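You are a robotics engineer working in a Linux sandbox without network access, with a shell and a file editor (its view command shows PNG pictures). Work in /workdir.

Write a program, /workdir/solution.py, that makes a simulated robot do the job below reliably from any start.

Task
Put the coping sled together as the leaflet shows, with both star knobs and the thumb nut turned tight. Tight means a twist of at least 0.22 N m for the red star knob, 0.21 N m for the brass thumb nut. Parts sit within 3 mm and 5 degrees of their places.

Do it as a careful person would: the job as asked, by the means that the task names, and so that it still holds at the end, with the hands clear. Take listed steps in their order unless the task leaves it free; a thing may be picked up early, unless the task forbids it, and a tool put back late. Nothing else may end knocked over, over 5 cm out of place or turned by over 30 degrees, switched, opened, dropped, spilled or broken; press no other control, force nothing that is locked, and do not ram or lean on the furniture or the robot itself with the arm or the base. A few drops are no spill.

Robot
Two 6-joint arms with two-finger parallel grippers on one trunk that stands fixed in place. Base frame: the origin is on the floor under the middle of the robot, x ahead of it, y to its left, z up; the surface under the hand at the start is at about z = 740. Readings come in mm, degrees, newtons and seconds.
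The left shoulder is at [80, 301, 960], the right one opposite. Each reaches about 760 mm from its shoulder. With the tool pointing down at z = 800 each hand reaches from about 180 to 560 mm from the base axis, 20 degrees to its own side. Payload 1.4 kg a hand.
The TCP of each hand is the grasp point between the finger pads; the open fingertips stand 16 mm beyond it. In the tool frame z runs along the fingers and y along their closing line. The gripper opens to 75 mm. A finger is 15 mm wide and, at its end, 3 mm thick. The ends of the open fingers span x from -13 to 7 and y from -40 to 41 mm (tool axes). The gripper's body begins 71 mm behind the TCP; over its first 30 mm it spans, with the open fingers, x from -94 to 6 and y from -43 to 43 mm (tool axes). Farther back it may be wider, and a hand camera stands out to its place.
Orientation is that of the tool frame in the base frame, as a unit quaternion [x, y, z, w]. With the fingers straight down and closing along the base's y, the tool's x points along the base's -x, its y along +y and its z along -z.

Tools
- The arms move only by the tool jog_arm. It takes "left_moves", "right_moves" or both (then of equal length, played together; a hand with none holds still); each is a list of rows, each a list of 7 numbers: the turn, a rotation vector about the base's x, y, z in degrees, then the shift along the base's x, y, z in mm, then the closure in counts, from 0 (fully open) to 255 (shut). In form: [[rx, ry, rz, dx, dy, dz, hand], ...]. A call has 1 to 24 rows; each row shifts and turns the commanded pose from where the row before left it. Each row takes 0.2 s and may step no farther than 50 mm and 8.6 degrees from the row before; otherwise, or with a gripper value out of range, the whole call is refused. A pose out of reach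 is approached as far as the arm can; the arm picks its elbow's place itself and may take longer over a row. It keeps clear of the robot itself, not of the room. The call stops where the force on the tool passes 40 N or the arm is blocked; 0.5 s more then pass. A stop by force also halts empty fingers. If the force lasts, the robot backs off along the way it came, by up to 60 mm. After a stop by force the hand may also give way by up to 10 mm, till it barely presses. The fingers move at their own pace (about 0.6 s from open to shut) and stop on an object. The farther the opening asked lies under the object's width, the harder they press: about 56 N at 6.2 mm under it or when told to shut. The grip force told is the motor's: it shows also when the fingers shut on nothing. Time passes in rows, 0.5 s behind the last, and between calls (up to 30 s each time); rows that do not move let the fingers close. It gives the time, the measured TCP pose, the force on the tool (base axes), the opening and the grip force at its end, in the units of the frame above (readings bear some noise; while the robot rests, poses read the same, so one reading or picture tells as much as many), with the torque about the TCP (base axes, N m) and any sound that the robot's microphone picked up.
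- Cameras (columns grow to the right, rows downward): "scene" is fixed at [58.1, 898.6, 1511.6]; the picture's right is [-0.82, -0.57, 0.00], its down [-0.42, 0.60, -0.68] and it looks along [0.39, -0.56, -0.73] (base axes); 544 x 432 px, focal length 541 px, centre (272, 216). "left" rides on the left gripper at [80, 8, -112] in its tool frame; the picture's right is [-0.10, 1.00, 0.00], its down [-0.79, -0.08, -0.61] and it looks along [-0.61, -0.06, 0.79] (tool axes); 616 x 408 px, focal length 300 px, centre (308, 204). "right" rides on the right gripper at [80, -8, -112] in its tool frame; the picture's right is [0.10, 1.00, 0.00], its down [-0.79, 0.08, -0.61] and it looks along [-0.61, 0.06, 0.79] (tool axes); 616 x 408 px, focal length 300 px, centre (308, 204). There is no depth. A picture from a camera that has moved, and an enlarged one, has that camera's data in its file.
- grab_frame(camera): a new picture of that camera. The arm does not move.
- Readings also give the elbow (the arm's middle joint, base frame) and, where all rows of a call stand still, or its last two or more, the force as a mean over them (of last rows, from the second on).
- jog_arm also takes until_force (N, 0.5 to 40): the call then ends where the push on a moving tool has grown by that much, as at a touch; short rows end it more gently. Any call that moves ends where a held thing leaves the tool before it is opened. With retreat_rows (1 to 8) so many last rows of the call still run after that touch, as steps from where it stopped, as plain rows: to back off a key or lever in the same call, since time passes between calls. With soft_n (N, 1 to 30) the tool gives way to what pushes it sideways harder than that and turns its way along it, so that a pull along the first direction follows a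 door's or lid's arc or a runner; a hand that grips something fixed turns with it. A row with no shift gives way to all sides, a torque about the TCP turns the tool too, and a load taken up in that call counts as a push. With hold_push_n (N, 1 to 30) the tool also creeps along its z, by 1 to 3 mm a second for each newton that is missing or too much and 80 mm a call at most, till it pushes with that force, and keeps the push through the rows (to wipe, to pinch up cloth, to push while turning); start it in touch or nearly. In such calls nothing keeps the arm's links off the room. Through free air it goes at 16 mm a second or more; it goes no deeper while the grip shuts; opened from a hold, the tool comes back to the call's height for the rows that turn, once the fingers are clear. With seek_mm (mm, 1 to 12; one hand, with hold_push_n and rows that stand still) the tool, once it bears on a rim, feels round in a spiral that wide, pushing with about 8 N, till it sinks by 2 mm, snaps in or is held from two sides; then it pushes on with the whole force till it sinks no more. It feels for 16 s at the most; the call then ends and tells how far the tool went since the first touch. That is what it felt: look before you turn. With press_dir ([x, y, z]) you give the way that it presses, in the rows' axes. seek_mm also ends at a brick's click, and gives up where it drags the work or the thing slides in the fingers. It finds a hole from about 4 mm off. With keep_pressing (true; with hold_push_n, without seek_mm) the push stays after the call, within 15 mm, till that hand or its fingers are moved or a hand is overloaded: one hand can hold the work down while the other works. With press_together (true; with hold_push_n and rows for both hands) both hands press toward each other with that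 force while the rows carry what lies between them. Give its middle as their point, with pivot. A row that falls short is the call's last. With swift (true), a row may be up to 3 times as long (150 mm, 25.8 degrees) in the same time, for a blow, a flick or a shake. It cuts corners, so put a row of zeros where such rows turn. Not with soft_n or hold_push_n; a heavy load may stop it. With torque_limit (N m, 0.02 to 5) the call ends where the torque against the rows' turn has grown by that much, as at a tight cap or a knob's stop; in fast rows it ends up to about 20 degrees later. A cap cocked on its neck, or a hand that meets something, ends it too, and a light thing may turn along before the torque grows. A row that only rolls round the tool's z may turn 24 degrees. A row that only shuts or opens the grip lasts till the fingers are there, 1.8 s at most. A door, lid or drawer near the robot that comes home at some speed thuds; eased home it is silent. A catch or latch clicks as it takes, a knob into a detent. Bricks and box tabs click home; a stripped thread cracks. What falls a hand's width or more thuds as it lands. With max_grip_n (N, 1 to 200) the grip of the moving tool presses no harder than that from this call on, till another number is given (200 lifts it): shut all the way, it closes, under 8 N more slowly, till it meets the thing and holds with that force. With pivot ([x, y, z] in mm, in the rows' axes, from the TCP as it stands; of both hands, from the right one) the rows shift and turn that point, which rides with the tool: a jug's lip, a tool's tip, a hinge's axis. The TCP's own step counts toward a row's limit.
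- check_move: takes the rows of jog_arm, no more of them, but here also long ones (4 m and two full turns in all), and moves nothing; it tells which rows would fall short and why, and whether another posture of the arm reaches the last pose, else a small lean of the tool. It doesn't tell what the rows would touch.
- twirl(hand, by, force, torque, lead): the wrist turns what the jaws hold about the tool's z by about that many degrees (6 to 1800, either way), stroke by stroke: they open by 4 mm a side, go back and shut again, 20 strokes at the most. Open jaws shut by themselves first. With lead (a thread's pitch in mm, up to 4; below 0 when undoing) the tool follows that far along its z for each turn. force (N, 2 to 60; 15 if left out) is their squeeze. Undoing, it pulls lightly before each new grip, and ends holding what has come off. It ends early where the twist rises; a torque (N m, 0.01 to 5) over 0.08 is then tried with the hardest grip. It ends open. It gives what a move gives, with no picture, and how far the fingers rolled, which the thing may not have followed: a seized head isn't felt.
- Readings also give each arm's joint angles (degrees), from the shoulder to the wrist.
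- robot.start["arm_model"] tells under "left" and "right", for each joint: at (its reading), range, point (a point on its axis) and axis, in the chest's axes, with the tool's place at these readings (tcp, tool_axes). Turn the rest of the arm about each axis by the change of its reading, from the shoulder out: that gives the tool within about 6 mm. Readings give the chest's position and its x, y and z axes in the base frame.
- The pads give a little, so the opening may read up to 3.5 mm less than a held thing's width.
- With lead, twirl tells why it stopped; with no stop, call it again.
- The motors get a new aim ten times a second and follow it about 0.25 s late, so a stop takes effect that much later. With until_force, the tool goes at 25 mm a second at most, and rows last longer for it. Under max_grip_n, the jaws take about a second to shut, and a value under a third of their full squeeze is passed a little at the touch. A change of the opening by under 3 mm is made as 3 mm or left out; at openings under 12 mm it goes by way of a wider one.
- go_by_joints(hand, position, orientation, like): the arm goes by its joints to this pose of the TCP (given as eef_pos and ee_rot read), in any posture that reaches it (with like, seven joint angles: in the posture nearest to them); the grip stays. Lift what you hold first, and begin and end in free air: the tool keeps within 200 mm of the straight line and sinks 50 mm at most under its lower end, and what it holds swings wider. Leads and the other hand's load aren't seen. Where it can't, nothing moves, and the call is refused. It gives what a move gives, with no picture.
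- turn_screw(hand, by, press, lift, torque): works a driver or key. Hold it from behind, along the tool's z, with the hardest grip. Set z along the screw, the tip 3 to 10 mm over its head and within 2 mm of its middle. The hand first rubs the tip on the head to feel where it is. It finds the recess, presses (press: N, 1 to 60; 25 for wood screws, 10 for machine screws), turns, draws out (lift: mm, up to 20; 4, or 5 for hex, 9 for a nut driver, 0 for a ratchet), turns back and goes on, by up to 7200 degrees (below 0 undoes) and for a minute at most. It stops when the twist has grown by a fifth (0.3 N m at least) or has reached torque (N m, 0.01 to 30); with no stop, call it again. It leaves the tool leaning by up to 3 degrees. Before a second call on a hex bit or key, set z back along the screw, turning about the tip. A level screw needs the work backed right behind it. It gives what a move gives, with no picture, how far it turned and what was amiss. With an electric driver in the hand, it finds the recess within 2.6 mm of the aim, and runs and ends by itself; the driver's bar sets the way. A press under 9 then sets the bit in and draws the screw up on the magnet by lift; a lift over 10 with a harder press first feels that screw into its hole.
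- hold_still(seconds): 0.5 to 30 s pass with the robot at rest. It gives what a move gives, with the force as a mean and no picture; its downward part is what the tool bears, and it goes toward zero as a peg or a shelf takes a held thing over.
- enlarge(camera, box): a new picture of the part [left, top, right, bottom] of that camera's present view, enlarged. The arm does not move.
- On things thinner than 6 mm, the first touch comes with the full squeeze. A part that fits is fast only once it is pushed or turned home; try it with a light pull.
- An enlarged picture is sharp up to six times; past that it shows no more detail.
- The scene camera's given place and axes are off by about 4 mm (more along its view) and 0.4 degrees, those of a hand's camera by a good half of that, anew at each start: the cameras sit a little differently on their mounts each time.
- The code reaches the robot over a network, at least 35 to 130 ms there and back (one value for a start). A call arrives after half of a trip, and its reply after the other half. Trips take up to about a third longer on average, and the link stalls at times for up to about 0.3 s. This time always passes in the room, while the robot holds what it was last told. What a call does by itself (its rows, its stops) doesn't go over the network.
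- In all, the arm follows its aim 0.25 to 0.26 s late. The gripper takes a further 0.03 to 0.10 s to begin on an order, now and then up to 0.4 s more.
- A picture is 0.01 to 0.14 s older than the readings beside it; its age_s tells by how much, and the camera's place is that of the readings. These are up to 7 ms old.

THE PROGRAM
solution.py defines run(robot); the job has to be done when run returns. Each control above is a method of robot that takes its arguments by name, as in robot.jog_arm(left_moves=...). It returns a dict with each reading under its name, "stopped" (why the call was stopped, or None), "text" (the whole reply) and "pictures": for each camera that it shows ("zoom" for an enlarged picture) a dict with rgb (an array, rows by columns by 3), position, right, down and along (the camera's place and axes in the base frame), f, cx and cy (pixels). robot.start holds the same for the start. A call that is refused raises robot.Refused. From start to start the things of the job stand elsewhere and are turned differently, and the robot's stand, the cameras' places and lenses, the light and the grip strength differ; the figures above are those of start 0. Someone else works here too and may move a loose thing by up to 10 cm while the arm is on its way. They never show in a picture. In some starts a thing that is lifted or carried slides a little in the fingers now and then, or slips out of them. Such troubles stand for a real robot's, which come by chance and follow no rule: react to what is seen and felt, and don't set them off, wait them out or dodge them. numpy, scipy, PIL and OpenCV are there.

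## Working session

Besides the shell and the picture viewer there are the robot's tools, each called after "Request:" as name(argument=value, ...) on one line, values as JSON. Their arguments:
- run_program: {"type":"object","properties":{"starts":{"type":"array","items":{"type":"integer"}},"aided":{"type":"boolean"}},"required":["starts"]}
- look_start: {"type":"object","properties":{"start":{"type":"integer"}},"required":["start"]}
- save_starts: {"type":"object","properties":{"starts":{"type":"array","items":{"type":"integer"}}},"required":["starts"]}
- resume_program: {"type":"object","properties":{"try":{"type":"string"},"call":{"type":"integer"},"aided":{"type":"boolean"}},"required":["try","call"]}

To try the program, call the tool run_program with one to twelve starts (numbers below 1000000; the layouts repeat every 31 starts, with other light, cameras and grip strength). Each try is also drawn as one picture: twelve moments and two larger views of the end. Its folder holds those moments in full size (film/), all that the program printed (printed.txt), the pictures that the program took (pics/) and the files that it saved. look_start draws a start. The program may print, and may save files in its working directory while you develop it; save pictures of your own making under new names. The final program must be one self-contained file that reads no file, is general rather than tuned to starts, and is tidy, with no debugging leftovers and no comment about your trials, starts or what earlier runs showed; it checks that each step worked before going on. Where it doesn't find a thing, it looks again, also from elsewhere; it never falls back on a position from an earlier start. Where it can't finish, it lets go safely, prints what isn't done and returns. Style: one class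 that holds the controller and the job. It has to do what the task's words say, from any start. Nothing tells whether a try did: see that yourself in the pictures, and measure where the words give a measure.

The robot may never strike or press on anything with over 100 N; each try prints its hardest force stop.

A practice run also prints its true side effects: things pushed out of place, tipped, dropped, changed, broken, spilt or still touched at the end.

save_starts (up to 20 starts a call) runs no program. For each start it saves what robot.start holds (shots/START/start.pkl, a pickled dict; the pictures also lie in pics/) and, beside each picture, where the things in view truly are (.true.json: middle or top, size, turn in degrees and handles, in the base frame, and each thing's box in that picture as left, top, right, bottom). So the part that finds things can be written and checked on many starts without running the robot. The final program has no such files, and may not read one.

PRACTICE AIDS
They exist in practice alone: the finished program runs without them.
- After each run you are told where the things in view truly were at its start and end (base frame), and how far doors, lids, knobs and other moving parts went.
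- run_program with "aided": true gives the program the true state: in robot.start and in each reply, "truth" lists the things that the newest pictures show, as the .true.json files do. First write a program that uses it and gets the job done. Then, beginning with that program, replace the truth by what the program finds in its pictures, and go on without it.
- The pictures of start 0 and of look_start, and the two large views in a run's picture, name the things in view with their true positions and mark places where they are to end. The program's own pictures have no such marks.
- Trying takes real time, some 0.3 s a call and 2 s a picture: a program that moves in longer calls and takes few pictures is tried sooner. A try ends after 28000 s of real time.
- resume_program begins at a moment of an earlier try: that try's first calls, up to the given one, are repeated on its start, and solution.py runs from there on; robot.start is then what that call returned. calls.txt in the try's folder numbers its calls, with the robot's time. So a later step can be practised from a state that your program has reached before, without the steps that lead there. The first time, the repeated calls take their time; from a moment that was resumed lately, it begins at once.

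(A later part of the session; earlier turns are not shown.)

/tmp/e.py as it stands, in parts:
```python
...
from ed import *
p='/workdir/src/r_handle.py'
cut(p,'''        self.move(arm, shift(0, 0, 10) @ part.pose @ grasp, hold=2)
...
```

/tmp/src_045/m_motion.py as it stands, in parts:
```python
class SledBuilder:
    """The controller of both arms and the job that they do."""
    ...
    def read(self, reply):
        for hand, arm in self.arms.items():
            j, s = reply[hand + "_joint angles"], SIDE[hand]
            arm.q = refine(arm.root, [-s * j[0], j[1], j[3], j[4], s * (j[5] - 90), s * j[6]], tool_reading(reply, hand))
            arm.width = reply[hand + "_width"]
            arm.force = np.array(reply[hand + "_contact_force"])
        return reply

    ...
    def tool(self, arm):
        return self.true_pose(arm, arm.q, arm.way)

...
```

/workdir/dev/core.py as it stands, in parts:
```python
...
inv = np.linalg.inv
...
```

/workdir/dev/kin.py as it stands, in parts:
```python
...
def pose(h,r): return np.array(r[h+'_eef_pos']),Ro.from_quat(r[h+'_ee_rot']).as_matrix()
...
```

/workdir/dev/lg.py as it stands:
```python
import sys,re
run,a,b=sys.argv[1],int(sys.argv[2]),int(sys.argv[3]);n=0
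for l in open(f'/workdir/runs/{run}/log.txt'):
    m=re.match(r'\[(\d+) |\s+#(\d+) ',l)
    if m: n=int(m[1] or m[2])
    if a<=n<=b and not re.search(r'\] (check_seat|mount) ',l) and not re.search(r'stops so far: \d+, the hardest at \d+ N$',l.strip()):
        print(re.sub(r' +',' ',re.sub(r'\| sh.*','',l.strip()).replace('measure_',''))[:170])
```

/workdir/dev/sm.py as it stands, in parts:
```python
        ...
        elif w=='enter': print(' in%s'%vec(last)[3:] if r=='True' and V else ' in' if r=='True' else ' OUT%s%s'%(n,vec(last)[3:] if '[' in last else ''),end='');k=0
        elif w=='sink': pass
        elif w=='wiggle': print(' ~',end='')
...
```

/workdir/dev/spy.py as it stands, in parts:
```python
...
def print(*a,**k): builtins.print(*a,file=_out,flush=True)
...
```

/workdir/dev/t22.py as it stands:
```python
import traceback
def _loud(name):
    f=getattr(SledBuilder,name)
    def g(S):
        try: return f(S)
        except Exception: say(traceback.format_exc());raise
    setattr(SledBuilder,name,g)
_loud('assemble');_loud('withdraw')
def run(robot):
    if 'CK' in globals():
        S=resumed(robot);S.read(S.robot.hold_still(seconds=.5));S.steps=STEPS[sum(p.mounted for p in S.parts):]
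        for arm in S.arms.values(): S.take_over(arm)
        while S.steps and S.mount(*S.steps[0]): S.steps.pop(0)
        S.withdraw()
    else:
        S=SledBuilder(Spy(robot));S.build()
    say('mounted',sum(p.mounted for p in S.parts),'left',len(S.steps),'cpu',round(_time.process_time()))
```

```bash
cd /workdir && sed -i "s#'/workdir/src/#'src/#g" /tmp/e.py && python3 /tmp/e.py && sed -n '/def take(self/,/def let_go/p' src/r_handle.py && cat >> dev/trace.py <<'E'
_rf=SledBuilder.reach_for
def reach_for(S,arm,part,grasp):
    n=S.robot.n;r=_rf(S,arm,part,grasp)
    print('[%d %.0fs] reach_for %s calls %d miss %s'%(S.robot.n,S.robot.clock,r,S.robot.n-n,(inv(S.tool(arm))@part.pose@grasp)[:3,3].round(1) if r else ''));return r
SledBuilder.reach_for=reach_for
E
python3 - <<'E'
s=open('/workdir/dev/sm.py').read()
s=s.replace("        elif w=='sink': pass","        elif w=='reach_for':\n            if 'calls 4 ' not in r: print(' RE%s:%s'%(n,r),end='')\n        elif w=='sink': pass")
open('/workdir/dev/sm.py','w').write(s)
E
python3 dev/build.py dev/spy.py dev/ck.py dev/trace.py dev/t22.py && python3 -m py_compile solution.py && echo ok
```

```text
    def take(self, way):
        """Picks a part up; False if it is not where it was, or does not come between the fingers."""
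        arm, part, kind, planned = self.arms[way.hand], way.part, way.part.kind, way.part.pose
        swing, opening = swung(kind, way.heading, way.skew), opening_for(kind, way.skew)
        grasp = swing @ shift(0, 0, max(0.7 - tips_at(kind, way.tilt) - part.level, 0)) @ grasp_on(kind, way.heading, way.tilt)
        arm.closure, way.tool = closure_for(opening + 4), planned @ grasp
        if not self.travel(arm, self.solve(arm, hover_over(kind, way.tool))):
            return False
        shown = self.notice(self.look(arm))
        if part in shown and apart(part.pose, planned) > 20:
            return False
        if not self.measure_loose(arm, part, 3 if part in shown else 8, 16):
            self.search(part)
            return False
        part.pose = nearest_twin(kind, part.pose, planned)
        if abs(yaw_of(inv(planned) @ part.pose)) > 20 or apart(part.pose, planned) > 25:
            return False
        if self.effort(arm, part.pose @ grasp, self.tool(arm), opening, self.around(part)) == np.inf:
            return False
        if not self.reach_for(arm, part, grasp):
            self.rise(arm, HOVER)
            self.search(part)
            return False
        before = self.tool(arm)
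        self.fingers(arm, 0)
        if not fits_between(kind, arm.width):
            self.fingers(arm, opening)
            self.rise(arm, HOVER)
            return False
        arm.held = part
        part.spread = part.spread + np.diag([1, 0.3, 2, 1, 1.5, 0.5]) ** 2 * (9 if way.skew else 1)
        for tool in (self.tool(arm), before):  # the hand may move as it shuts, without the part or with it
            part.in_camera = inv(tool @ arm.mount) @ part.pose @ swing
            if self.measure_held(arm):
                break
        part.pose = None
        self.rise(arm, HOVER)
        return self.measure_held(arm, closely=True)

    def reach_for(self, arm, part, grasp):
        """Brings the open fingers round a part, anew from above if they land beside the mark; tells whether it is there."""
        lead, first = np.zeros(3), part.pose
        for tries in range(3):
            if tries:
                self.rise(arm, 25)
            for height in (10, 0):
                self.move(arm, shift(lead + (0, 0, height)) @ part.pose @ grasp, hold=2)
                if not self.measure_loose(arm, part, 2, 6) and height:
                    return False
                part.pose = nearest_twin(part.kind, part.pose, first)
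            miss = gap(self.tool(arm), part.pose @ grasp)[3:]
            if norm(miss) < 4 + tries:
                break
            lead += 0.6 * miss
        return True

    def around(self, part):
        points = self.obstacles([part])
        return points[points[:, 2] > part.pose[2, 3] + 1]

    def let_go(self, arm, rise=HOVER):
ok
```

Request:
run_program(starts=[125,126,127,128,129,130,131,132,133,134,136,139])

```text
start 125: the program ran to its end; ended at 1712 s after 1105 calls; force stops 0; side effects: none; picture: runs/051_start125/film.png
truly, at the start (base frame, mm): green sled base middle [431.0, 152.0, 787.0], turned -33.0 degrees; cherry fence block middle [297.0, 389.0, 749.0], turned -10.0 degrees; black spacer middle [407.0, -238.0, 747.0], turned 31.0 degrees; thick steel washer middle [370.0, -51.0, 759.0], turned -93.0 degrees; cherry fence block middle [393.0, 434.0, 749.0], turned 73.0 degrees; black spacer middle [537.0, -14.0, 747.0], turned -97.0 degrees; thick steel washer middle [367.0, -111.0, 759.0], turned -93.0 degrees; blue clamp bar middle [397.0, 547.0, 745.0], turned -45.0 degrees; walnut grip middle [297.0, -210.0, 775.0], turned 72.0 degrees; orange chip guard middle [500.0, 432.0, 761.0], turned 102.0 degrees; red star knob middle [615.0, -148.0, 752.0], turned 31.0 degrees; red star knob middle [304.0, -107.0, 752.0], turned 74.0 degrees; brass thumb nut middle [521.0, -95.0, 748.0], turned -39.0 degrees; peg board middle [368.0, -81.0, 751.0], turned -93.0 degrees; leaflet middle [694.0, 184.0, 873.0], turned -90.0 degrees
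truly, at the end (base frame, mm): green sled base middle [439.0, 142.0, 787.0], turned -33.0 degrees; cherry fence block middle [432.0, 132.0, 761.0], turned -33.0 degrees; thick steel washer middle [352.0, 183.0, 796.0], turned 42.0 degrees; cherry fence block middle [353.0, 183.0, 761.0], turned 147.0 degrees; thick steel washer middle [432.0, 132.0, 796.0], turned -93.0 degrees; blue clamp bar middle [393.0, 157.0, 789.0], turned -33.0 degrees; walnut grip middle [494.0, 83.0, 787.0], turned 113.0 degrees; orange chip guard middle [473.0, 194.0, 773.0], turned -33.0 degrees; red star knob middle [432.0, 132.0, 811.0], turned 82.0 degrees; red star knob middle [353.0, 183.0, 811.0], turned 140.0 degrees; brass thumb nut middle [494.0, 83.0, 830.0], turned -44.0 degrees; red rosette middle [215.0, -760.0, 753.0], turned 180.0 degrees; notched maple strip middle [145.0, -780.0, 749.0], turned -90.0 degrees; notched maple strip middle [100.0, -780.0, 749.0], turned -90.0 degrees; notched maple strip middle [55.0, -780.0, 749.0], turned -89.0 degrees; notched maple strip middle [10.0, -780.0, 749.0], turned -90.0 degrees
mounted 12 left 0 cpu 165

start 126: the program ran to its end; ended at 1777 s after 1213 calls; force stops 0; side effects: none; picture: runs/051_start126/film.png
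truly, at the start (base frame, mm): green sled base middle [582.0, 43.0, 787.0], turned -79.0 degrees; cherry fence block middle [668.0, 374.0, 749.0], turned -47.0 degrees; black spacer middle [419.0, -274.0, 747.0], turned -130.0 degrees; thick steel washer middle [450.0, -156.0, 759.0], turned -89.0 degrees; cherry fence block middle [379.0, 93.0, 749.0], turned 166.0 degrees; black spacer middle [446.0, -43.0, 747.0], turned 153.0 degrees; thick steel washer middle [451.0, -216.0, 759.0], turned -89.0 degrees; blue clamp bar middle [500.0, 464.0, 745.0], turned -134.0 degrees; walnut grip middle [518.0, -156.0, 775.0], turned -171.0 degrees; orange chip guard middle [482.0, 274.0, 761.0], turned -15.0 degrees; red star knob middle [676.0, -292.0, 752.0], turned -139.0 degrees; red star knob middle [379.0, -165.0, 752.0], turned 162.0 degrees; brass thumb nut middle [634.0, -140.0, 748.0], turned -100.0 degrees; peg board middle [450.0, -186.0, 751.0], turned -89.0 degrees
truly, at the end (base frame, mm): green sled base middle [497.0, 171.0, 787.0], turned -82.0 degrees; cherry fence block middle [486.0, 170.0, 761.0], turned -81.0 degrees; black spacer middle [485.0, 170.0, 777.0], turned -115.0 degrees; thick steel washer middle [472.0, 263.0, 796.0], turned -98.0 degrees; cherry fence block middle [472.0, 264.0, 761.0], turned -81.0 degrees; thick steel washer middle [486.0, 170.0, 796.0], turned -46.0 degrees; blue clamp bar middle [478.0, 216.0, 789.0], turned 98.0 degrees; walnut grip middle [489.0, 92.0, 787.0], turned -145.0 degrees; orange chip guard middle [558.0, 180.0, 773.0], turned -82.0 degrees; red star knob middle [485.0, 170.0, 811.0], turned -158.0 degrees; red star knob middle [472.0, 264.0, 811.0], turned 134.0 degrees; brass thumb nut middle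 [489.0, 91.0, 830.0], turned -119.0 degrees; peg board middle [449.0, -186.0, 751.0], turned -89.0 degrees
truly, parts that move: third cupboard door turns from 0 (shut) to 105 (open) degrees: 0 at the start, 0 to 0 on the way, 0 at the end
mounted 12 left 0 cpu 216

start 127: the program ran to its end; ended at 1662 s after 1084 calls; force stops 0; side effects: none; picture: runs/051_start127/film.png
truly, at the start (base frame, mm): green sled base middle [453.0, 33.0, 787.0], turned 83.0 degrees; cherry fence block middle [358.0, 224.0, 749.0], turned 110.0 degrees; black spacer middle [388.0, -132.0, 747.0], turned 83.0 degrees; thick steel washer middle [409.0, -190.0, 759.0], turned -96.0 degrees; cherry fence block middle [305.0, 315.0, 749.0], turned 104.0 degrees; black spacer middle [298.0, 159.0, 747.0], turned 102.0 degrees; thick steel washer middle [402.0, -250.0, 759.0], turned -96.0 degrees; blue clamp bar middle [362.0, 458.0, 745.0], turned -165.0 degrees; walnut grip middle [358.0, -370.0, 775.0], turned 169.0 degrees; orange chip guard middle [622.0, 314.0, 761.0], turned 13.0 degrees; red star knob middle [296.0, -90.0, 752.0], turned -29.0 degrees; red star knob middle [482.0, -185.0, 752.0], turned 24.0 degrees; brass thumb nut middle [323.0, -264.0, 748.0], turned 122.0 degrees; peg board middle [406.0, -220.0, 751.0], turned -96.0 degrees; leaflet middle [657.0, 2.0, 873.0], turned -91.0 degrees
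truly, at the end (base frame, mm): green sled base middle [446.0, 21.0, 787.0], turned 76.0 degrees; cherry fence block middle [435.0, -75.0, 761.0], turned 76.0 degrees; cherry fence block middle [458.0, 18.0, 761.0], turned 76.0 degrees; blue clamp bar middle [447.0, -29.0, 789.0], turned 76.0 degrees; walnut grip middle [484.0, 92.0, 787.0], turned 44.0 degrees; orange chip guard middle [386.0, 35.0, 773.0], turned 77.0 degrees; red star knob middle [436.0, -74.0, 811.0], turned -153.0 degrees; red star knob middle [458.0, 18.0, 811.0], turned 38.0 degrees; brass thumb nut middle [484.0, 92.0, 830.0], turned 96.0 degrees; peg board middle [404.0, -220.0, 751.0], turned -96.0 degrees
mounted 12 left 0 cpu 170

start 128: the program ran to its end; ended at 1687 s after 1106 calls; force stops 0; side effects: none; picture: runs/051_start128/film.png
truly, at the start (base frame, mm): green sled base middle [504.0, 78.0, 787.0], turned -109.0 degrees; cherry fence block middle [347.0, 251.0, 749.0], turned 173.0 degrees; black spacer middle [357.0, -105.0, 747.0], turned -65.0 degrees; thick steel washer middle [585.0, -126.0, 759.0], turned -96.0 degrees; cherry fence block middle [456.0, 289.0, 749.0], turned -31.0 degrees; black spacer middle [339.0, 44.0, 747.0], turned -18.0 degrees; thick steel washer middle [579.0, -185.0, 759.0], turned -96.0 degrees; blue clamp bar middle [396.0, 416.0, 745.0], turned -18.0 degrees; walnut grip middle [513.0, -199.0, 775.0], turned -99.0 degrees; orange chip guard middle [612.0, 412.0, 761.0], turned 61.0 degrees; red star knob middle [609.0, -290.0, 752.0], turned 125.0 degrees; red star knob middle [418.0, -113.0, 752.0], turned -116.0 degrees; brass thumb nut middle [411.0, -210.0, 748.0], turned 23.0 degrees; peg board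 middle [582.0, -156.0, 751.0], turned -96.0 degrees
truly, at the end (base frame, mm): green sled base middle [428.0, 81.0, 787.0], turned -98.0 degrees; cherry fence block middle [415.0, 83.0, 761.0], turned 82.0 degrees; black spacer middle [429.0, 177.0, 777.0], turned -68.0 degrees; thick steel washer middle [415.0, 83.0, 796.0], turned -70.0 degrees; cherry fence block middle [429.0, 177.0, 761.0], turned -98.0 degrees; black spacer middle [416.0, 83.0, 777.0], turned -86.0 degrees; thick steel washer middle [429.0, 176.0, 796.0], turned -113.0 degrees; blue clamp bar middle [422.0, 129.0, 789.0], turned -98.0 degrees; walnut grip middle [398.0, 7.0, 787.0], turned -50.0 degrees; orange chip guard middle [488.0, 73.0, 773.0], turned -98.0 degrees; red star knob middle [416.0, 83.0, 811.0], turned 117.0 degrees; red star knob middle [429.0, 177.0, 811.0], turned -57.0 degrees; brass thumb nut middle [397.0, 7.0, 830.0], turned 75.0 degrees; red rosette middle [265.0, -860.0, 753.0], turned 180.0 degrees
mounted 12 left 0 cpu 192

start 129: the program ran to its end; ended at 1590 s after 1050 calls; force stops 0; side effects: none; picture: runs/051_start129/film.png
truly, at the start (base frame, mm): green sled base middle [386.0, 147.0, 787.0], turned -172.0 degrees; cherry fence block middle [455.0, 338.0, 749.0], turned 37.0 degrees; black spacer middle [447.0, -207.0, 747.0], turned -23.0 degrees; thick steel washer middle [282.0, -3.0, 759.0], turned -89.0 degrees; cherry fence block middle [291.0, 276.0, 749.0], turned -97.0 degrees; black spacer middle [368.0, -74.0, 747.0], turned -124.0 degrees; thick steel washer middle [282.0, -63.0, 759.0], turned -89.0 degrees; blue clamp bar middle [393.0, 487.0, 745.0], turned -60.0 degrees; walnut grip middle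 [250.0, -276.0, 775.0], turned -80.0 degrees; orange chip guard middle [268.0, 454.0, 761.0], turned -95.0 degrees; red star knob middle [420.0, -64.0, 752.0], turned -91.0 degrees; red star knob middle [436.0, -362.0, 752.0], turned -172.0 degrees; brass thumb nut middle [519.0, -230.0, 748.0], turned 179.0 degrees; peg board middle [282.0, -33.0, 751.0], turned -89.0 degrees; leaflet middle [644.0, 84.0, 873.0], turned -90.0 degrees
truly, at the end (base frame, mm): green sled base middle [382.0, 147.0, 787.0], turned -178.0 degrees; cherry fence block middle [476.0, 163.0, 761.0], turned 2.0 degrees; black spacer middle [381.0, 159.0, 777.0], turned -78.0 degrees; thick steel washer middle [381.0, 159.0, 796.0], turned -76.0 degrees; cherry fence block middle [381.0, 159.0, 761.0], turned -177.0 degrees; thick steel washer middle [476.0, 164.0, 796.0], turned -29.0 degrees; blue clamp bar middle [429.0, 161.0, 789.0], turned 2.0 degrees; walnut grip middle [303.0, 164.0, 787.0], turned -99.0 degrees; orange chip guard middle [384.0, 86.0, 773.0], turned -178.0 degrees; red star knob middle [476.0, 163.0, 811.0], turned -92.0 degrees; red star knob middle [381.0, 159.0, 811.0], turned 133.0 degrees; brass thumb nut middle [303.0, 164.0, 830.0], turned -145.0 degrees
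truly, parts that move: third cupboard door turns from 0 (shut) to 105 (open) degrees: 0 at the start, 0 to 0 on the way, 0 at the end
mounted 12 left 0 cpu 166

start 130: the program ran to its end; ended at 1707 s after 1124 calls; force stops 0; side effects: none; picture: runs/051_start130/film.png
truly, at the start (base frame, mm): green sled base middle [560.0, 114.0, 787.0], turned -86.0 degrees; cherry fence block middle [428.0, 308.0, 749.0], turned -77.0 degrees; black spacer middle [379.0, -225.0, 747.0], turned 140.0 degrees; thick steel washer middle [495.0, -64.0, 759.0], turned -97.0 degrees; cherry fence block middle [452.0, 390.0, 749.0], turned -94.0 degrees; black spacer middle [376.0, 12.0, 747.0], turned 171.0 degrees; thick steel washer middle [488.0, -123.0, 759.0], turned -97.0 degrees; blue clamp bar middle [426.0, 493.0, 745.0], turned 75.0 degrees; walnut grip middle [506.0, -252.0, 775.0], turned -9.0 degrees; orange chip guard middle [620.0, 375.0, 761.0], turned -118.0 degrees; red star knob middle [384.0, -304.0, 752.0], turned 92.0 degrees; red star knob middle [443.0, -231.0, 752.0], turned 172.0 degrees; brass thumb nut middle [647.0, -112.0, 748.0], turned 39.0 degrees; peg board middle [491.0, -94.0, 751.0], turned -97.0 degrees
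truly, at the end (base frame, mm): green sled base middle [483.0, 145.0, 787.0], turned -95.0 degrees; cherry fence block middle [470.0, 146.0, 761.0], turned -95.0 degrees; black spacer middle [470.0, 145.0, 777.0], turned 102.0 degrees; cherry fence block middle [479.0, 240.0, 761.0], turned -95.0 degrees; thick steel washer middle [470.0, 145.0, 796.0], turned -114.0 degrees; blue clamp bar middle [475.0, 194.0, 789.0], turned -96.0 degrees; walnut grip middle [456.0, 69.0, 787.0], turned -1.0 degrees; orange chip guard middle [544.0, 140.0, 773.0], turned -95.0 degrees; red star knob middle [479.0, 240.0, 811.0], turned 133.0 degrees; red star knob middle [471.0, 146.0, 811.0], turned -160.0 degrees; brass thumb nut middle [456.0, 69.0, 830.0], turned 43.0 degrees; red rosette middle [315.0, -810.0, 753.0], turned 180.0 degrees; notched maple strip middle [245.0, -830.0, 749.0], turned -90.0 degrees; notched maple strip middle [200.0, -830.0, 749.0], turned -90.0 degrees; notched maple strip middle [155.0, -830.0, 749.0], turned -89.0 degrees; notched maple strip middle [110.0, -830.0, 749.0], turned -90.0 degrees
mounted 12 left 0 cpu 187

start 131: the program ran to its end; ended at 1658 s after 1099 calls; force stops 0; side effects: none; picture: runs/051_start131/film.png
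truly, at the start (base frame, mm): green sled base middle [457.0, 202.0, 787.0], turned -93.0 degrees; cherry fence block middle [314.0, 394.0, 749.0], turned 84.0 degrees; black spacer middle [299.0, 244.0, 747.0], turned 174.0 degrees; thick steel washer middle [474.0, -4.0, 759.0], turned -107.0 degrees; cherry fence block middle [453.0, 531.0, 749.0], turned 165.0 degrees; black spacer middle [307.0, -12.0, 747.0], turned -17.0 degrees; thick steel washer middle [456.0, -62.0, 759.0], turned -107.0 degrees; blue clamp bar middle [334.0, 571.0, 745.0], turned -142.0 degrees; walnut grip middle [307.0, 120.0, 775.0], turned 116.0 degrees; orange chip guard middle [481.0, 400.0, 761.0], turned 170.0 degrees; red star knob middle [621.0, -159.0, 752.0], turned -45.0 degrees; red star knob middle [583.0, -65.0, 752.0], turned -53.0 degrees; brass thumb nut middle [412.0, -178.0, 748.0], turned 166.0 degrees; peg board middle [465.0, -33.0, 751.0], turned -107.0 degrees; leaflet middle [688.0, 201.0, 873.0], turned -88.0 degrees
truly, at the end (base frame, mm): green sled base middle [454.0, 193.0, 787.0], turned -94.0 degrees; cherry fence block middle [442.0, 193.0, 761.0], turned 86.0 degrees; black spacer middle [442.0, 193.0, 777.0], turned -116.0 degrees; thick steel washer middle [448.0, 288.0, 796.0], turned -80.0 degrees; cherry fence block middle [448.0, 289.0, 761.0], turned 86.0 degrees; thick steel washer middle [442.0, 194.0, 796.0], turned -127.0 degrees; blue clamp bar middle [445.0, 241.0, 789.0], turned 86.0 degrees; walnut grip middle [430.0, 116.0, 787.0], turned -171.0 degrees; orange chip guard middle [515.0, 189.0, 773.0], turned -94.0 degrees; red star knob middle [448.0, 288.0, 811.0], turned -99.0 degrees; red star knob middle [442.0, 193.0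, 811.0], turned -133.0 degrees; brass thumb nut middle [429.0, 116.0, 830.0], turned 120.0 degrees; red rosette middle [215.0, -710.0, 753.0], turned -180.0 degrees; notched maple strip middle [145.0, -730.0, 749.0], turned -90.0 degrees; notched maple strip middle [100.0, -730.0, 749.0], turned -90.0 degrees; notched maple strip middle [55.0, -730.0, 749.0], turned -89.0 degrees
mounted 12 left 0 cpu 167

start 132: the program ran to its end; ended at 1618 s after 1046 calls; force stops 0; side effects: none; picture: runs/051_start132/film.png
truly, at the start (base frame, mm): green sled base middle [489.0, 16.0, 787.0], turned -97.0 degrees; cherry fence block middle [429.0, 220.0, 749.0], turned -88.0 degrees; black spacer middle [292.0, 123.0, 747.0], turned 54.0 degrees; thick steel washer middle [496.0, -165.0, 759.0], turned -67.0 degrees; cherry fence block middle [317.0, 273.0, 749.0], turned -92.0 degrees; black spacer middle [441.0, -361.0, 747.0], turned 107.0 degrees; thick steel washer middle [519.0, -220.0, 759.0], turned -67.0 degrees; blue clamp bar middle [370.0, 453.0, 745.0], turned -85.0 degrees; walnut grip middle [379.0, -215.0, 775.0], turned 77.0 degrees; orange chip guard middle [499.0, 400.0, 761.0], turned -123.0 degrees; red star knob middle [663.0, -236.0, 752.0], turned 83.0 degrees; red star knob middle [506.0, -428.0, 752.0], turned 160.0 degrees; brass thumb nut middle [323.0, -167.0, 748.0], turned -170.0 degrees; peg board middle [508.0, -193.0, 751.0], turned -67.0 degrees
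truly, at the end (base frame, mm): green sled base middle [412.0, 41.0, 787.0], turned -99.0 degrees; cherry fence block middle [415.0, 136.0, 761.0], turned -99.0 degrees; black spacer middle [415.0, 137.0, 777.0], turned 56.0 degrees; thick steel washer middle [415.0, 136.0, 796.0], turned 0.0 degrees; cherry fence block middle [401.0, 42.0, 761.0], turned -98.0 degrees; black spacer middle [400.0, 43.0, 777.0], turned 114.0 degrees; thick steel washer middle [400.0, 42.0, 796.0], turned -19.0 degrees; blue clamp bar middle [407.0, 90.0, 789.0], turned 81.0 degrees; walnut grip middle [381.0, -33.0, 787.0], turned -174.0 degrees; orange chip guard middle [473.0, 32.0, 773.0], turned -99.0 degrees; red star knob middle [400.0, 42.0, 811.0], turned 127.0 degrees; red star knob middle [415.0, 136.0, 811.0], turned -120.0 degrees; brass thumb nut middle [381.0, -33.0, 830.0], turned -98.0 degrees; peg board middle [507.0, -192.0, 751.0], turned -68.0 degrees
truly, parts that move: third cupboard door turns from 0 (shut) to 105 (open) degrees: 0 at the start, 0 to 0 on the way, 0 at the end
mounted 12 left 0 cpu 169

start 133: the program ran to its end; ended at 1958 s after 1325 calls; force stops 0; side effects: none; picture: runs/051_start133/film.png
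truly, at the start (base frame, mm): green sled base middle [552.0, 105.0, 787.0], turned -84.0 degrees; cherry fence block middle [540.0, 328.0, 749.0], turned 59.0 degrees; black spacer middle [483.0, -260.0, 747.0], turned -96.0 degrees; thick steel washer middle [503.0, -92.0, 759.0], turned -55.0 degrees; cherry fence block middle [432.0, -5.0, 749.0], turned 179.0 degrees; black spacer middle [397.0, -130.0, 747.0], turned -47.0 degrees; thick steel washer middle [538.0, -141.0, 759.0], turned -55.0 degrees; blue clamp bar middle [503.0, 498.0, 745.0], turned 58.0 degrees; walnut grip middle [777.0, -162.0, 775.0], turned -140.0 degrees; orange chip guard middle [412.0, 213.0, 761.0], turned -107.0 degrees; red star knob middle [371.0, -42.0, 752.0], turned -79.0 degrees; red star knob middle [713.0, -235.0, 752.0], turned 77.0 degrees; brass thumb nut middle [427.0, -234.0, 748.0], turned -132.0 degrees; peg board middle [521.0, -116.0, 751.0], turned -55.0 degrees
truly, at the end (base frame, mm): green sled base middle [470.0, 160.0, 787.0], turned -86.0 degrees; cherry fence block middle [451.0, 253.0, 761.0], turned 94.0 degrees; black spacer middle [457.0, 159.0, 777.0], turned -79.0 degrees; thick steel washer middle [451.0, 254.0, 796.0], turned -71.0 degrees; cherry fence block middle [458.0, 159.0, 761.0], turned 94.0 degrees; thick steel washer middle [458.0, 159.0, 796.0], turned -19.0 degrees; blue clamp bar middle [454.0, 207.0, 789.0], turned -86.0 degrees; walnut grip middle [455.0, 81.0, 787.0], turned -73.0 degrees; orange chip guard middle [531.0, 164.0, 773.0], turned -86.0 degrees; red star knob middle [451.0, 254.0, 811.0], turned -79.0 degrees; red star knob middle [458.0, 159.0, 811.0], turned 71.0 degrees; brass thumb nut middle [455.0,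 81.0, 830.0], turned -174.0 degrees
mounted 12 left 0 cpu 249

start 134: the program ran to its end; ended at 1885 s after 1198 calls; force stops 0; side effects: none; picture: runs/051_start134/film.png
truly, at the start (base frame, mm): green sled base middle [487.0, -39.0, 787.0], turned -95.0 degrees; cherry fence block middle [314.0, 161.0, 749.0], turned 17.0 degrees; black spacer middle [370.0, -96.0, 747.0], turned 67.0 degrees; thick steel washer middle [422.0, -267.0, 759.0], turned -95.0 degrees; cherry fence block middle [436.0, 197.0, 749.0], turned -172.0 degrees; black spacer middle [311.0, -451.0, 747.0], turned 159.0 degrees; thick steel washer middle [417.0, -327.0, 759.0], turned -95.0 degrees; blue clamp bar middle [344.0, 365.0, 745.0], turned -46.0 degrees; walnut grip middle [301.0, -215.0, 775.0], turned 65.0 degrees; orange chip guard middle [510.0, 240.0, 761.0], turned -97.0 degrees; red star knob middle [358.0, 43.0, 752.0], turned 86.0 degrees; red star knob middle [495.0, -464.0, 752.0], turned -98.0 degrees; brass thumb nut middle [521.0, -212.0, 748.0], turned 18.0 degrees; peg board middle [419.0, -297.0, 751.0], turned -95.0 degrees
truly, at the end (base frame, mm): green sled base middle [483.0, -43.0, 787.0], turned -97.0 degrees; cherry fence block middle [472.0, -41.0, 761.0], turned -97.0 degrees; black spacer middle [483.0, 53.0, 777.0], turned 134.0 degrees; thick steel washer middle [483.0, 52.0, 796.0], turned -105.0 degrees; cherry fence block middle [483.0, 53.0, 761.0], turned -97.0 degrees; black spacer middle [471.0, -42.0, 777.0], turned 136.0 degrees; thick steel washer middle [470.0, -42.0, 796.0], turned -15.0 degrees; blue clamp bar middle [477.0, 5.0, 789.0], turned -97.0 degrees; walnut grip middle [454.0, -118.0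, 787.0], turned -36.0 degrees; orange chip guard middle [544.0, -51.0, 773.0], turned -97.0 degrees; red star knob middle [483.0, 53.0, 811.0], turned 10.0 degrees; red star knob middle [471.0, -41.0, 811.0], turned -125.0 degrees; brass thumb nut middle [453.0, -118.0, 830.0], turned -55.0 degrees; peg board middle [417.0, -297.0, 751.0], turned -95.0 degrees
truly, parts that move: third cupboard door turns from 0 (shut) to 105 (open) degrees: 0 at the start, 0 to 0 on the way, 0 at the end
mounted 12 left 0 cpu 246

start 136: the program ran to its end; ended at 571 s after 270 calls; force stops 2, the hardest at 40 N; side effects: none; picture: runs/051_start136/film.png
truly, at the start (base frame, mm): green sled base middle [442.0, 99.0, 787.0], turned 99.0 degrees; cherry fence block middle [401.0, 324.0, 749.0], turned 2.0 degrees; black spacer middle [407.0, -78.0, 747.0], turned 172.0 degrees; thick steel washer middle [476.0, -144.0, 759.0], turned -87.0 degrees; cherry fence block middle [594.0, 92.0, 749.0], turned 3.0 degrees; black spacer middle [666.0, -241.0, 747.0], turned -46.0 degrees; thick steel washer middle [480.0, -204.0, 759.0], turned -87.0 degrees; blue clamp bar middle [523.0, 472.0, 745.0], turned 25.0 degrees; walnut grip middle [471.0, -354.0, 775.0], turned 138.0 degrees; orange chip guard middle [623.0, 353.0, 761.0], turned -21.0 degrees; red star knob middle [578.0, -78.0, 752.0], turned -73.0 degrees; red star knob middle [563.0, -155.0, 752.0], turned -20.0 degrees; brass thumb nut middle [565.0, -221.0, 748.0], turned 167.0 degrees; peg board middle [478.0, -174.0, 751.0], turned -87.0 degrees
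truly, at the end (base frame, mm): green sled base middle [422.0, 102.0, 787.0], turned 98.0 degrees; cherry fence block middle [401.0, 324.0, 749.0], turned 2.0 degrees; black spacer middle [407.0, -78.0, 747.0], turned 172.0 degrees; cherry fence block middle [609.0, 88.0, 749.0], turned -21.0 degrees; black spacer middle [666.0, -241.0, 747.0], turned -46.0 degrees; blue clamp bar middle [523.0, 472.0, 745.0], turned 25.0 degrees; walnut grip middle [471.0, -354.0, 775.0], turned 138.0 degrees; orange chip guard middle [630.0, 234.0, 752.0], turned 88.0 degrees; red star knob middle [578.0, -78.0, 752.0], turned -73.0 degrees; red star knob middle [563.0, -155.0, 752.0], turned -20.0 degrees; brass thumb nut middle [565.0, -221.0, 748.0], turned 167.0 degrees; peg board middle [478.0, -174.0, 751.0], turned -87.0 degrees
mounted 0 left 12 cpu 255

start 139: the program ran to its end; ended at 1751 s after 1137 calls; force stops 0; side effects: none; picture: runs/051_start139/film.png
truly, at the start (base frame, mm): green sled base middle [456.0, 262.0, 787.0], turned -81.0 degrees; cherry fence block middle [302.0, 207.0, 749.0], turned 24.0 degrees; black spacer middle [334.0, -30.0, 747.0], turned 47.0 degrees; thick steel washer middle [535.0, 62.0, 759.0], turned -86.0 degrees; cherry fence block middle [350.0, 485.0, 749.0], turned 111.0 degrees; black spacer middle [462.0, 95.0, 747.0], turned -161.0 degrees; thick steel washer middle [539.0, 2.0, 759.0], turned -86.0 degrees; blue clamp bar middle [373.0, 625.0, 745.0], turned 72.0 degrees; walnut grip middle [272.0, 109.0, 775.0], turned -17.0 degrees; orange chip guard middle [537.0, 514.0, 761.0], turned -9.0 degrees; red star knob middle [463.0, 31.0, 752.0], turned -53.0 degrees; brass thumb nut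 middle [461.0, -60.0, 748.0], turned 143.0 degrees; peg board middle [537.0, 32.0, 751.0], turned -86.0 degrees; leaflet middle [683.0, 224.0, 873.0], turned -89.0 degrees
truly, at the end (base frame, mm): green sled base middle [445.0, 259.0, 787.0], turned -83.0 degrees; cherry fence block middle [434.0, 257.0, 761.0], turned 97.0 degrees; black spacer middle [422.0, 352.0, 777.0], turned -154.0 degrees; thick steel washer middle [422.0, 351.0, 796.0], turned -28.0 degrees; cherry fence block middle [422.0, 352.0, 761.0], turned 97.0 degrees; black spacer middle [433.0, 257.0, 777.0], turned -109.0 degrees; thick steel washer middle [432.0, 258.0, 796.0], turned -113.0 degrees; blue clamp bar middle [427.0, 305.0, 789.0], turned -83.0 degrees; walnut grip middle [434.0, 179.0, 787.0], turned 32.0 degrees; orange chip guard middle [506.0, 266.0, 773.0], turned -83.0 degrees; red star knob middle [422.0, 352.0, 811.0], turned -93.0 degrees; red star knob middle [433.0, 258.0, 811.0], turned -143.0 degrees; brass thumb nut middle [434.0, 179.0, 830.0], turned 143.0 degrees; red rosette middle [215.0, -710.0, 753.0], turned 180.0 degrees; notched maple strip middle [145.0, -730.0, 749.0], turned -90.0 degrees; notched maple strip middle [100.0, -730.0, 749.0], turned -90.0 degrees
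mounted 12 left 0 cpu 200
```

```bash
cd /workdir && python3 dev/lg.py 051_start136 0 140 | cut -c1-230; cat runs/051_start136/printed.txt
```

```text
[37 46s] look_round True [441. 92. 99.]
[37 46s] plan_slide [ -0. -20. 0.] 0 parts
[52 92s] search_base True [420.5 94.3 98.6]
[52 92s] slide_base True [420.5 94.3 98.6] wanted [421. 92.] 99
[52 92s] plan_slide [0. 0. 0.] 0 parts
[52 92s] choose guard l t15 c11.8 relay
True [ [624. 349. 739.] -21 h 0 to [550. 260. 740.] 90
[55 111s] loose sh 1.00/1.00 n 80 d [ 0. -0.1 0. 0.2 -0. -0.1]
[57 114s] loose sh 1.00/1.00 n 75 d [ 0.3 -0.2 -0.1 4.1 2.4 0.6]
[59 116s] loose sh 1.00/0.99 n 63 d [ 0.2 -0.2 -0. 2.8 1.8 1.1]
[62 118s] loose sh 1.00/0.99 n 54 d [-0.3 0.2 3.3 1.5 -4.4 2.1]
[64 122s] loose sh 1.00/1.00 n 60 d [ 0.1 -0. 0.9 4.4 2.2 1.6]
[67 124s] loose sh 1.00/1.00 n 52 d [-0.3 0.2 2. -4.7 -4.6 -1. ]
[68 124s] loose sh 1.00/0.99 n 52 d [-0.3 0.2 0. 1.1 -0.1 -0.8]
[68 124s] reach_for True calls 13 miss [-33.9 8.8 -14.3]
[71 128s] take False
[71 128s] choose guard l t35 c16.5 relay
True [ [632. 338. 739.] -15 h 0 to [550. 240. 740.] -90
[71 128s] route None
[72 134s] route None
[73 136s] route None
[74 138s] take False
[74 138s] choose guard l t25k15 c17.6 relay
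True [ [632. 338. 739.] -15 h 0 to [550. 240. 740.] -90
[78 146s] loose sh 0.52/0.22 n 91 d [ 0.4 -0.2 3. 7.9 14.9 -0.1]
[80 152s] search chip guard [560. 343. 751.]
[80 152s] take False
[80 152s] choose guard l t15 c2.0
True [ [560. 343. 751.] 168 h 180 to [361. 85. 752.] 99
[82 157s] take False
[82 157s] choose guard l t15 c11.0 relay
True [ [596. 328. 741.] -12 h 0 to [550. 240. 740.] 90
[85 164s] loose sh 1.00/1.00 n 110 d [-0.3 -0.4 -0. 0.7 -0.1 -0.6]
[87 167s] loose sh 1.00/1.00 n 71 d [ 0.2 -0.2 -0.1 0.4 -0.7 0.4]
[89 169s] loose sh 1.00/0.99 n 67 d [ 0.1 -0.1 0.1 -0.6 -0. 0.2]
[89 169s] reach_for True calls 4 miss [-3. 1.6 0.7]
[91 170s] held True w 5.3 sh 1.00/1.00 n 60 d [ 0.1 -0. 0.3 -0. -1.5 -0.3]
[96 172s] held True w 5.3 sh 1.00/1.00 n 83 d [ 0. 0.1 -0.1 0.2 -0. -0.3]
[96 172s] take True
[98 178s] held True w 5.3 sh 1.00/0.99 n 60 d [ 0. -0.1 -0.1 0.1 0. -0.1]
[103 184s] loose sh 0.12/0.40 n 15 d [-0.1 -0.1 0.8 -0.6 -4. 1.2]
[105 188s] search chip guard [534. 239. 741.]
[105 188s] choose guard l t15 c2.6
True [ [534. 239. 741.] 85 h 180 to [361. 85. 752.] 99
[108 194s] loose sh 1.00/1.00 n 157 d [-0.3 0.3 0. -0.8 -0. -0.7]
[111 198s] loose sh 0.88/0.98 n 60 d [-1.3 0.1 -0.1 -6.1 -5.4 -4.1]
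[114 202s] loose sh 0.16/0.35 n 20 d [ 0.2 -0.2 2.3 1.7 8.1 -0.4]
[118 206s] loose sh 0.35/0.09 n 49 d [ 0.3 -0. -2. 2. -2. -0.1]
[118 206s] reach_for False calls 10 miss
[121 214s] search chip guard [563. 234. 740.]
[121 214s] take False
[121 214s] choose guard l t15 c2.9
True [ [563. 234. 740.] 83 h 180 to [361. 85. 752.] 99
[124 221s] loose sh 1.00/1.00 n 56 d [-0.2 -0.1 -0.3 -3.2 -2.3 0. ]
[127 225s] loose sh 0.21/0.09 n 25 d [ 0. 0. -4.8 4.8 -1.5 1.2]
[127 225s] reach_for False calls 3 miss
[130 233s] search chip guard [578. 225. 742.]
[130 233s] take False
[130 233s] choose guard l t5 c6.0
True [ [578. 225. 742.] 78 h 180 to [361. 85. 752.] 99
[133 240s] loose sh 1.00/1.00 n 123 d [-0.4 0.1 0. 1. 0.2 -0.4]
#134 jog_arm: stops so far: 1, the hardest at 40 N / stopped in row 3 (left hand): the force on the tool passed its limit at 40 N (the readings are from after the stop); 
[136 244s] loose sh 1.00/1.00 n 85 d [-0.6 0.1 0.1 -0.6 -1.2 0.7]
[139 246s] loose sh 0.34/0.04 n 41 d [-0.7 -0. -5.5 -2.2 -2.2 -1. ]
mounted 0 left 12 cpu 255
```

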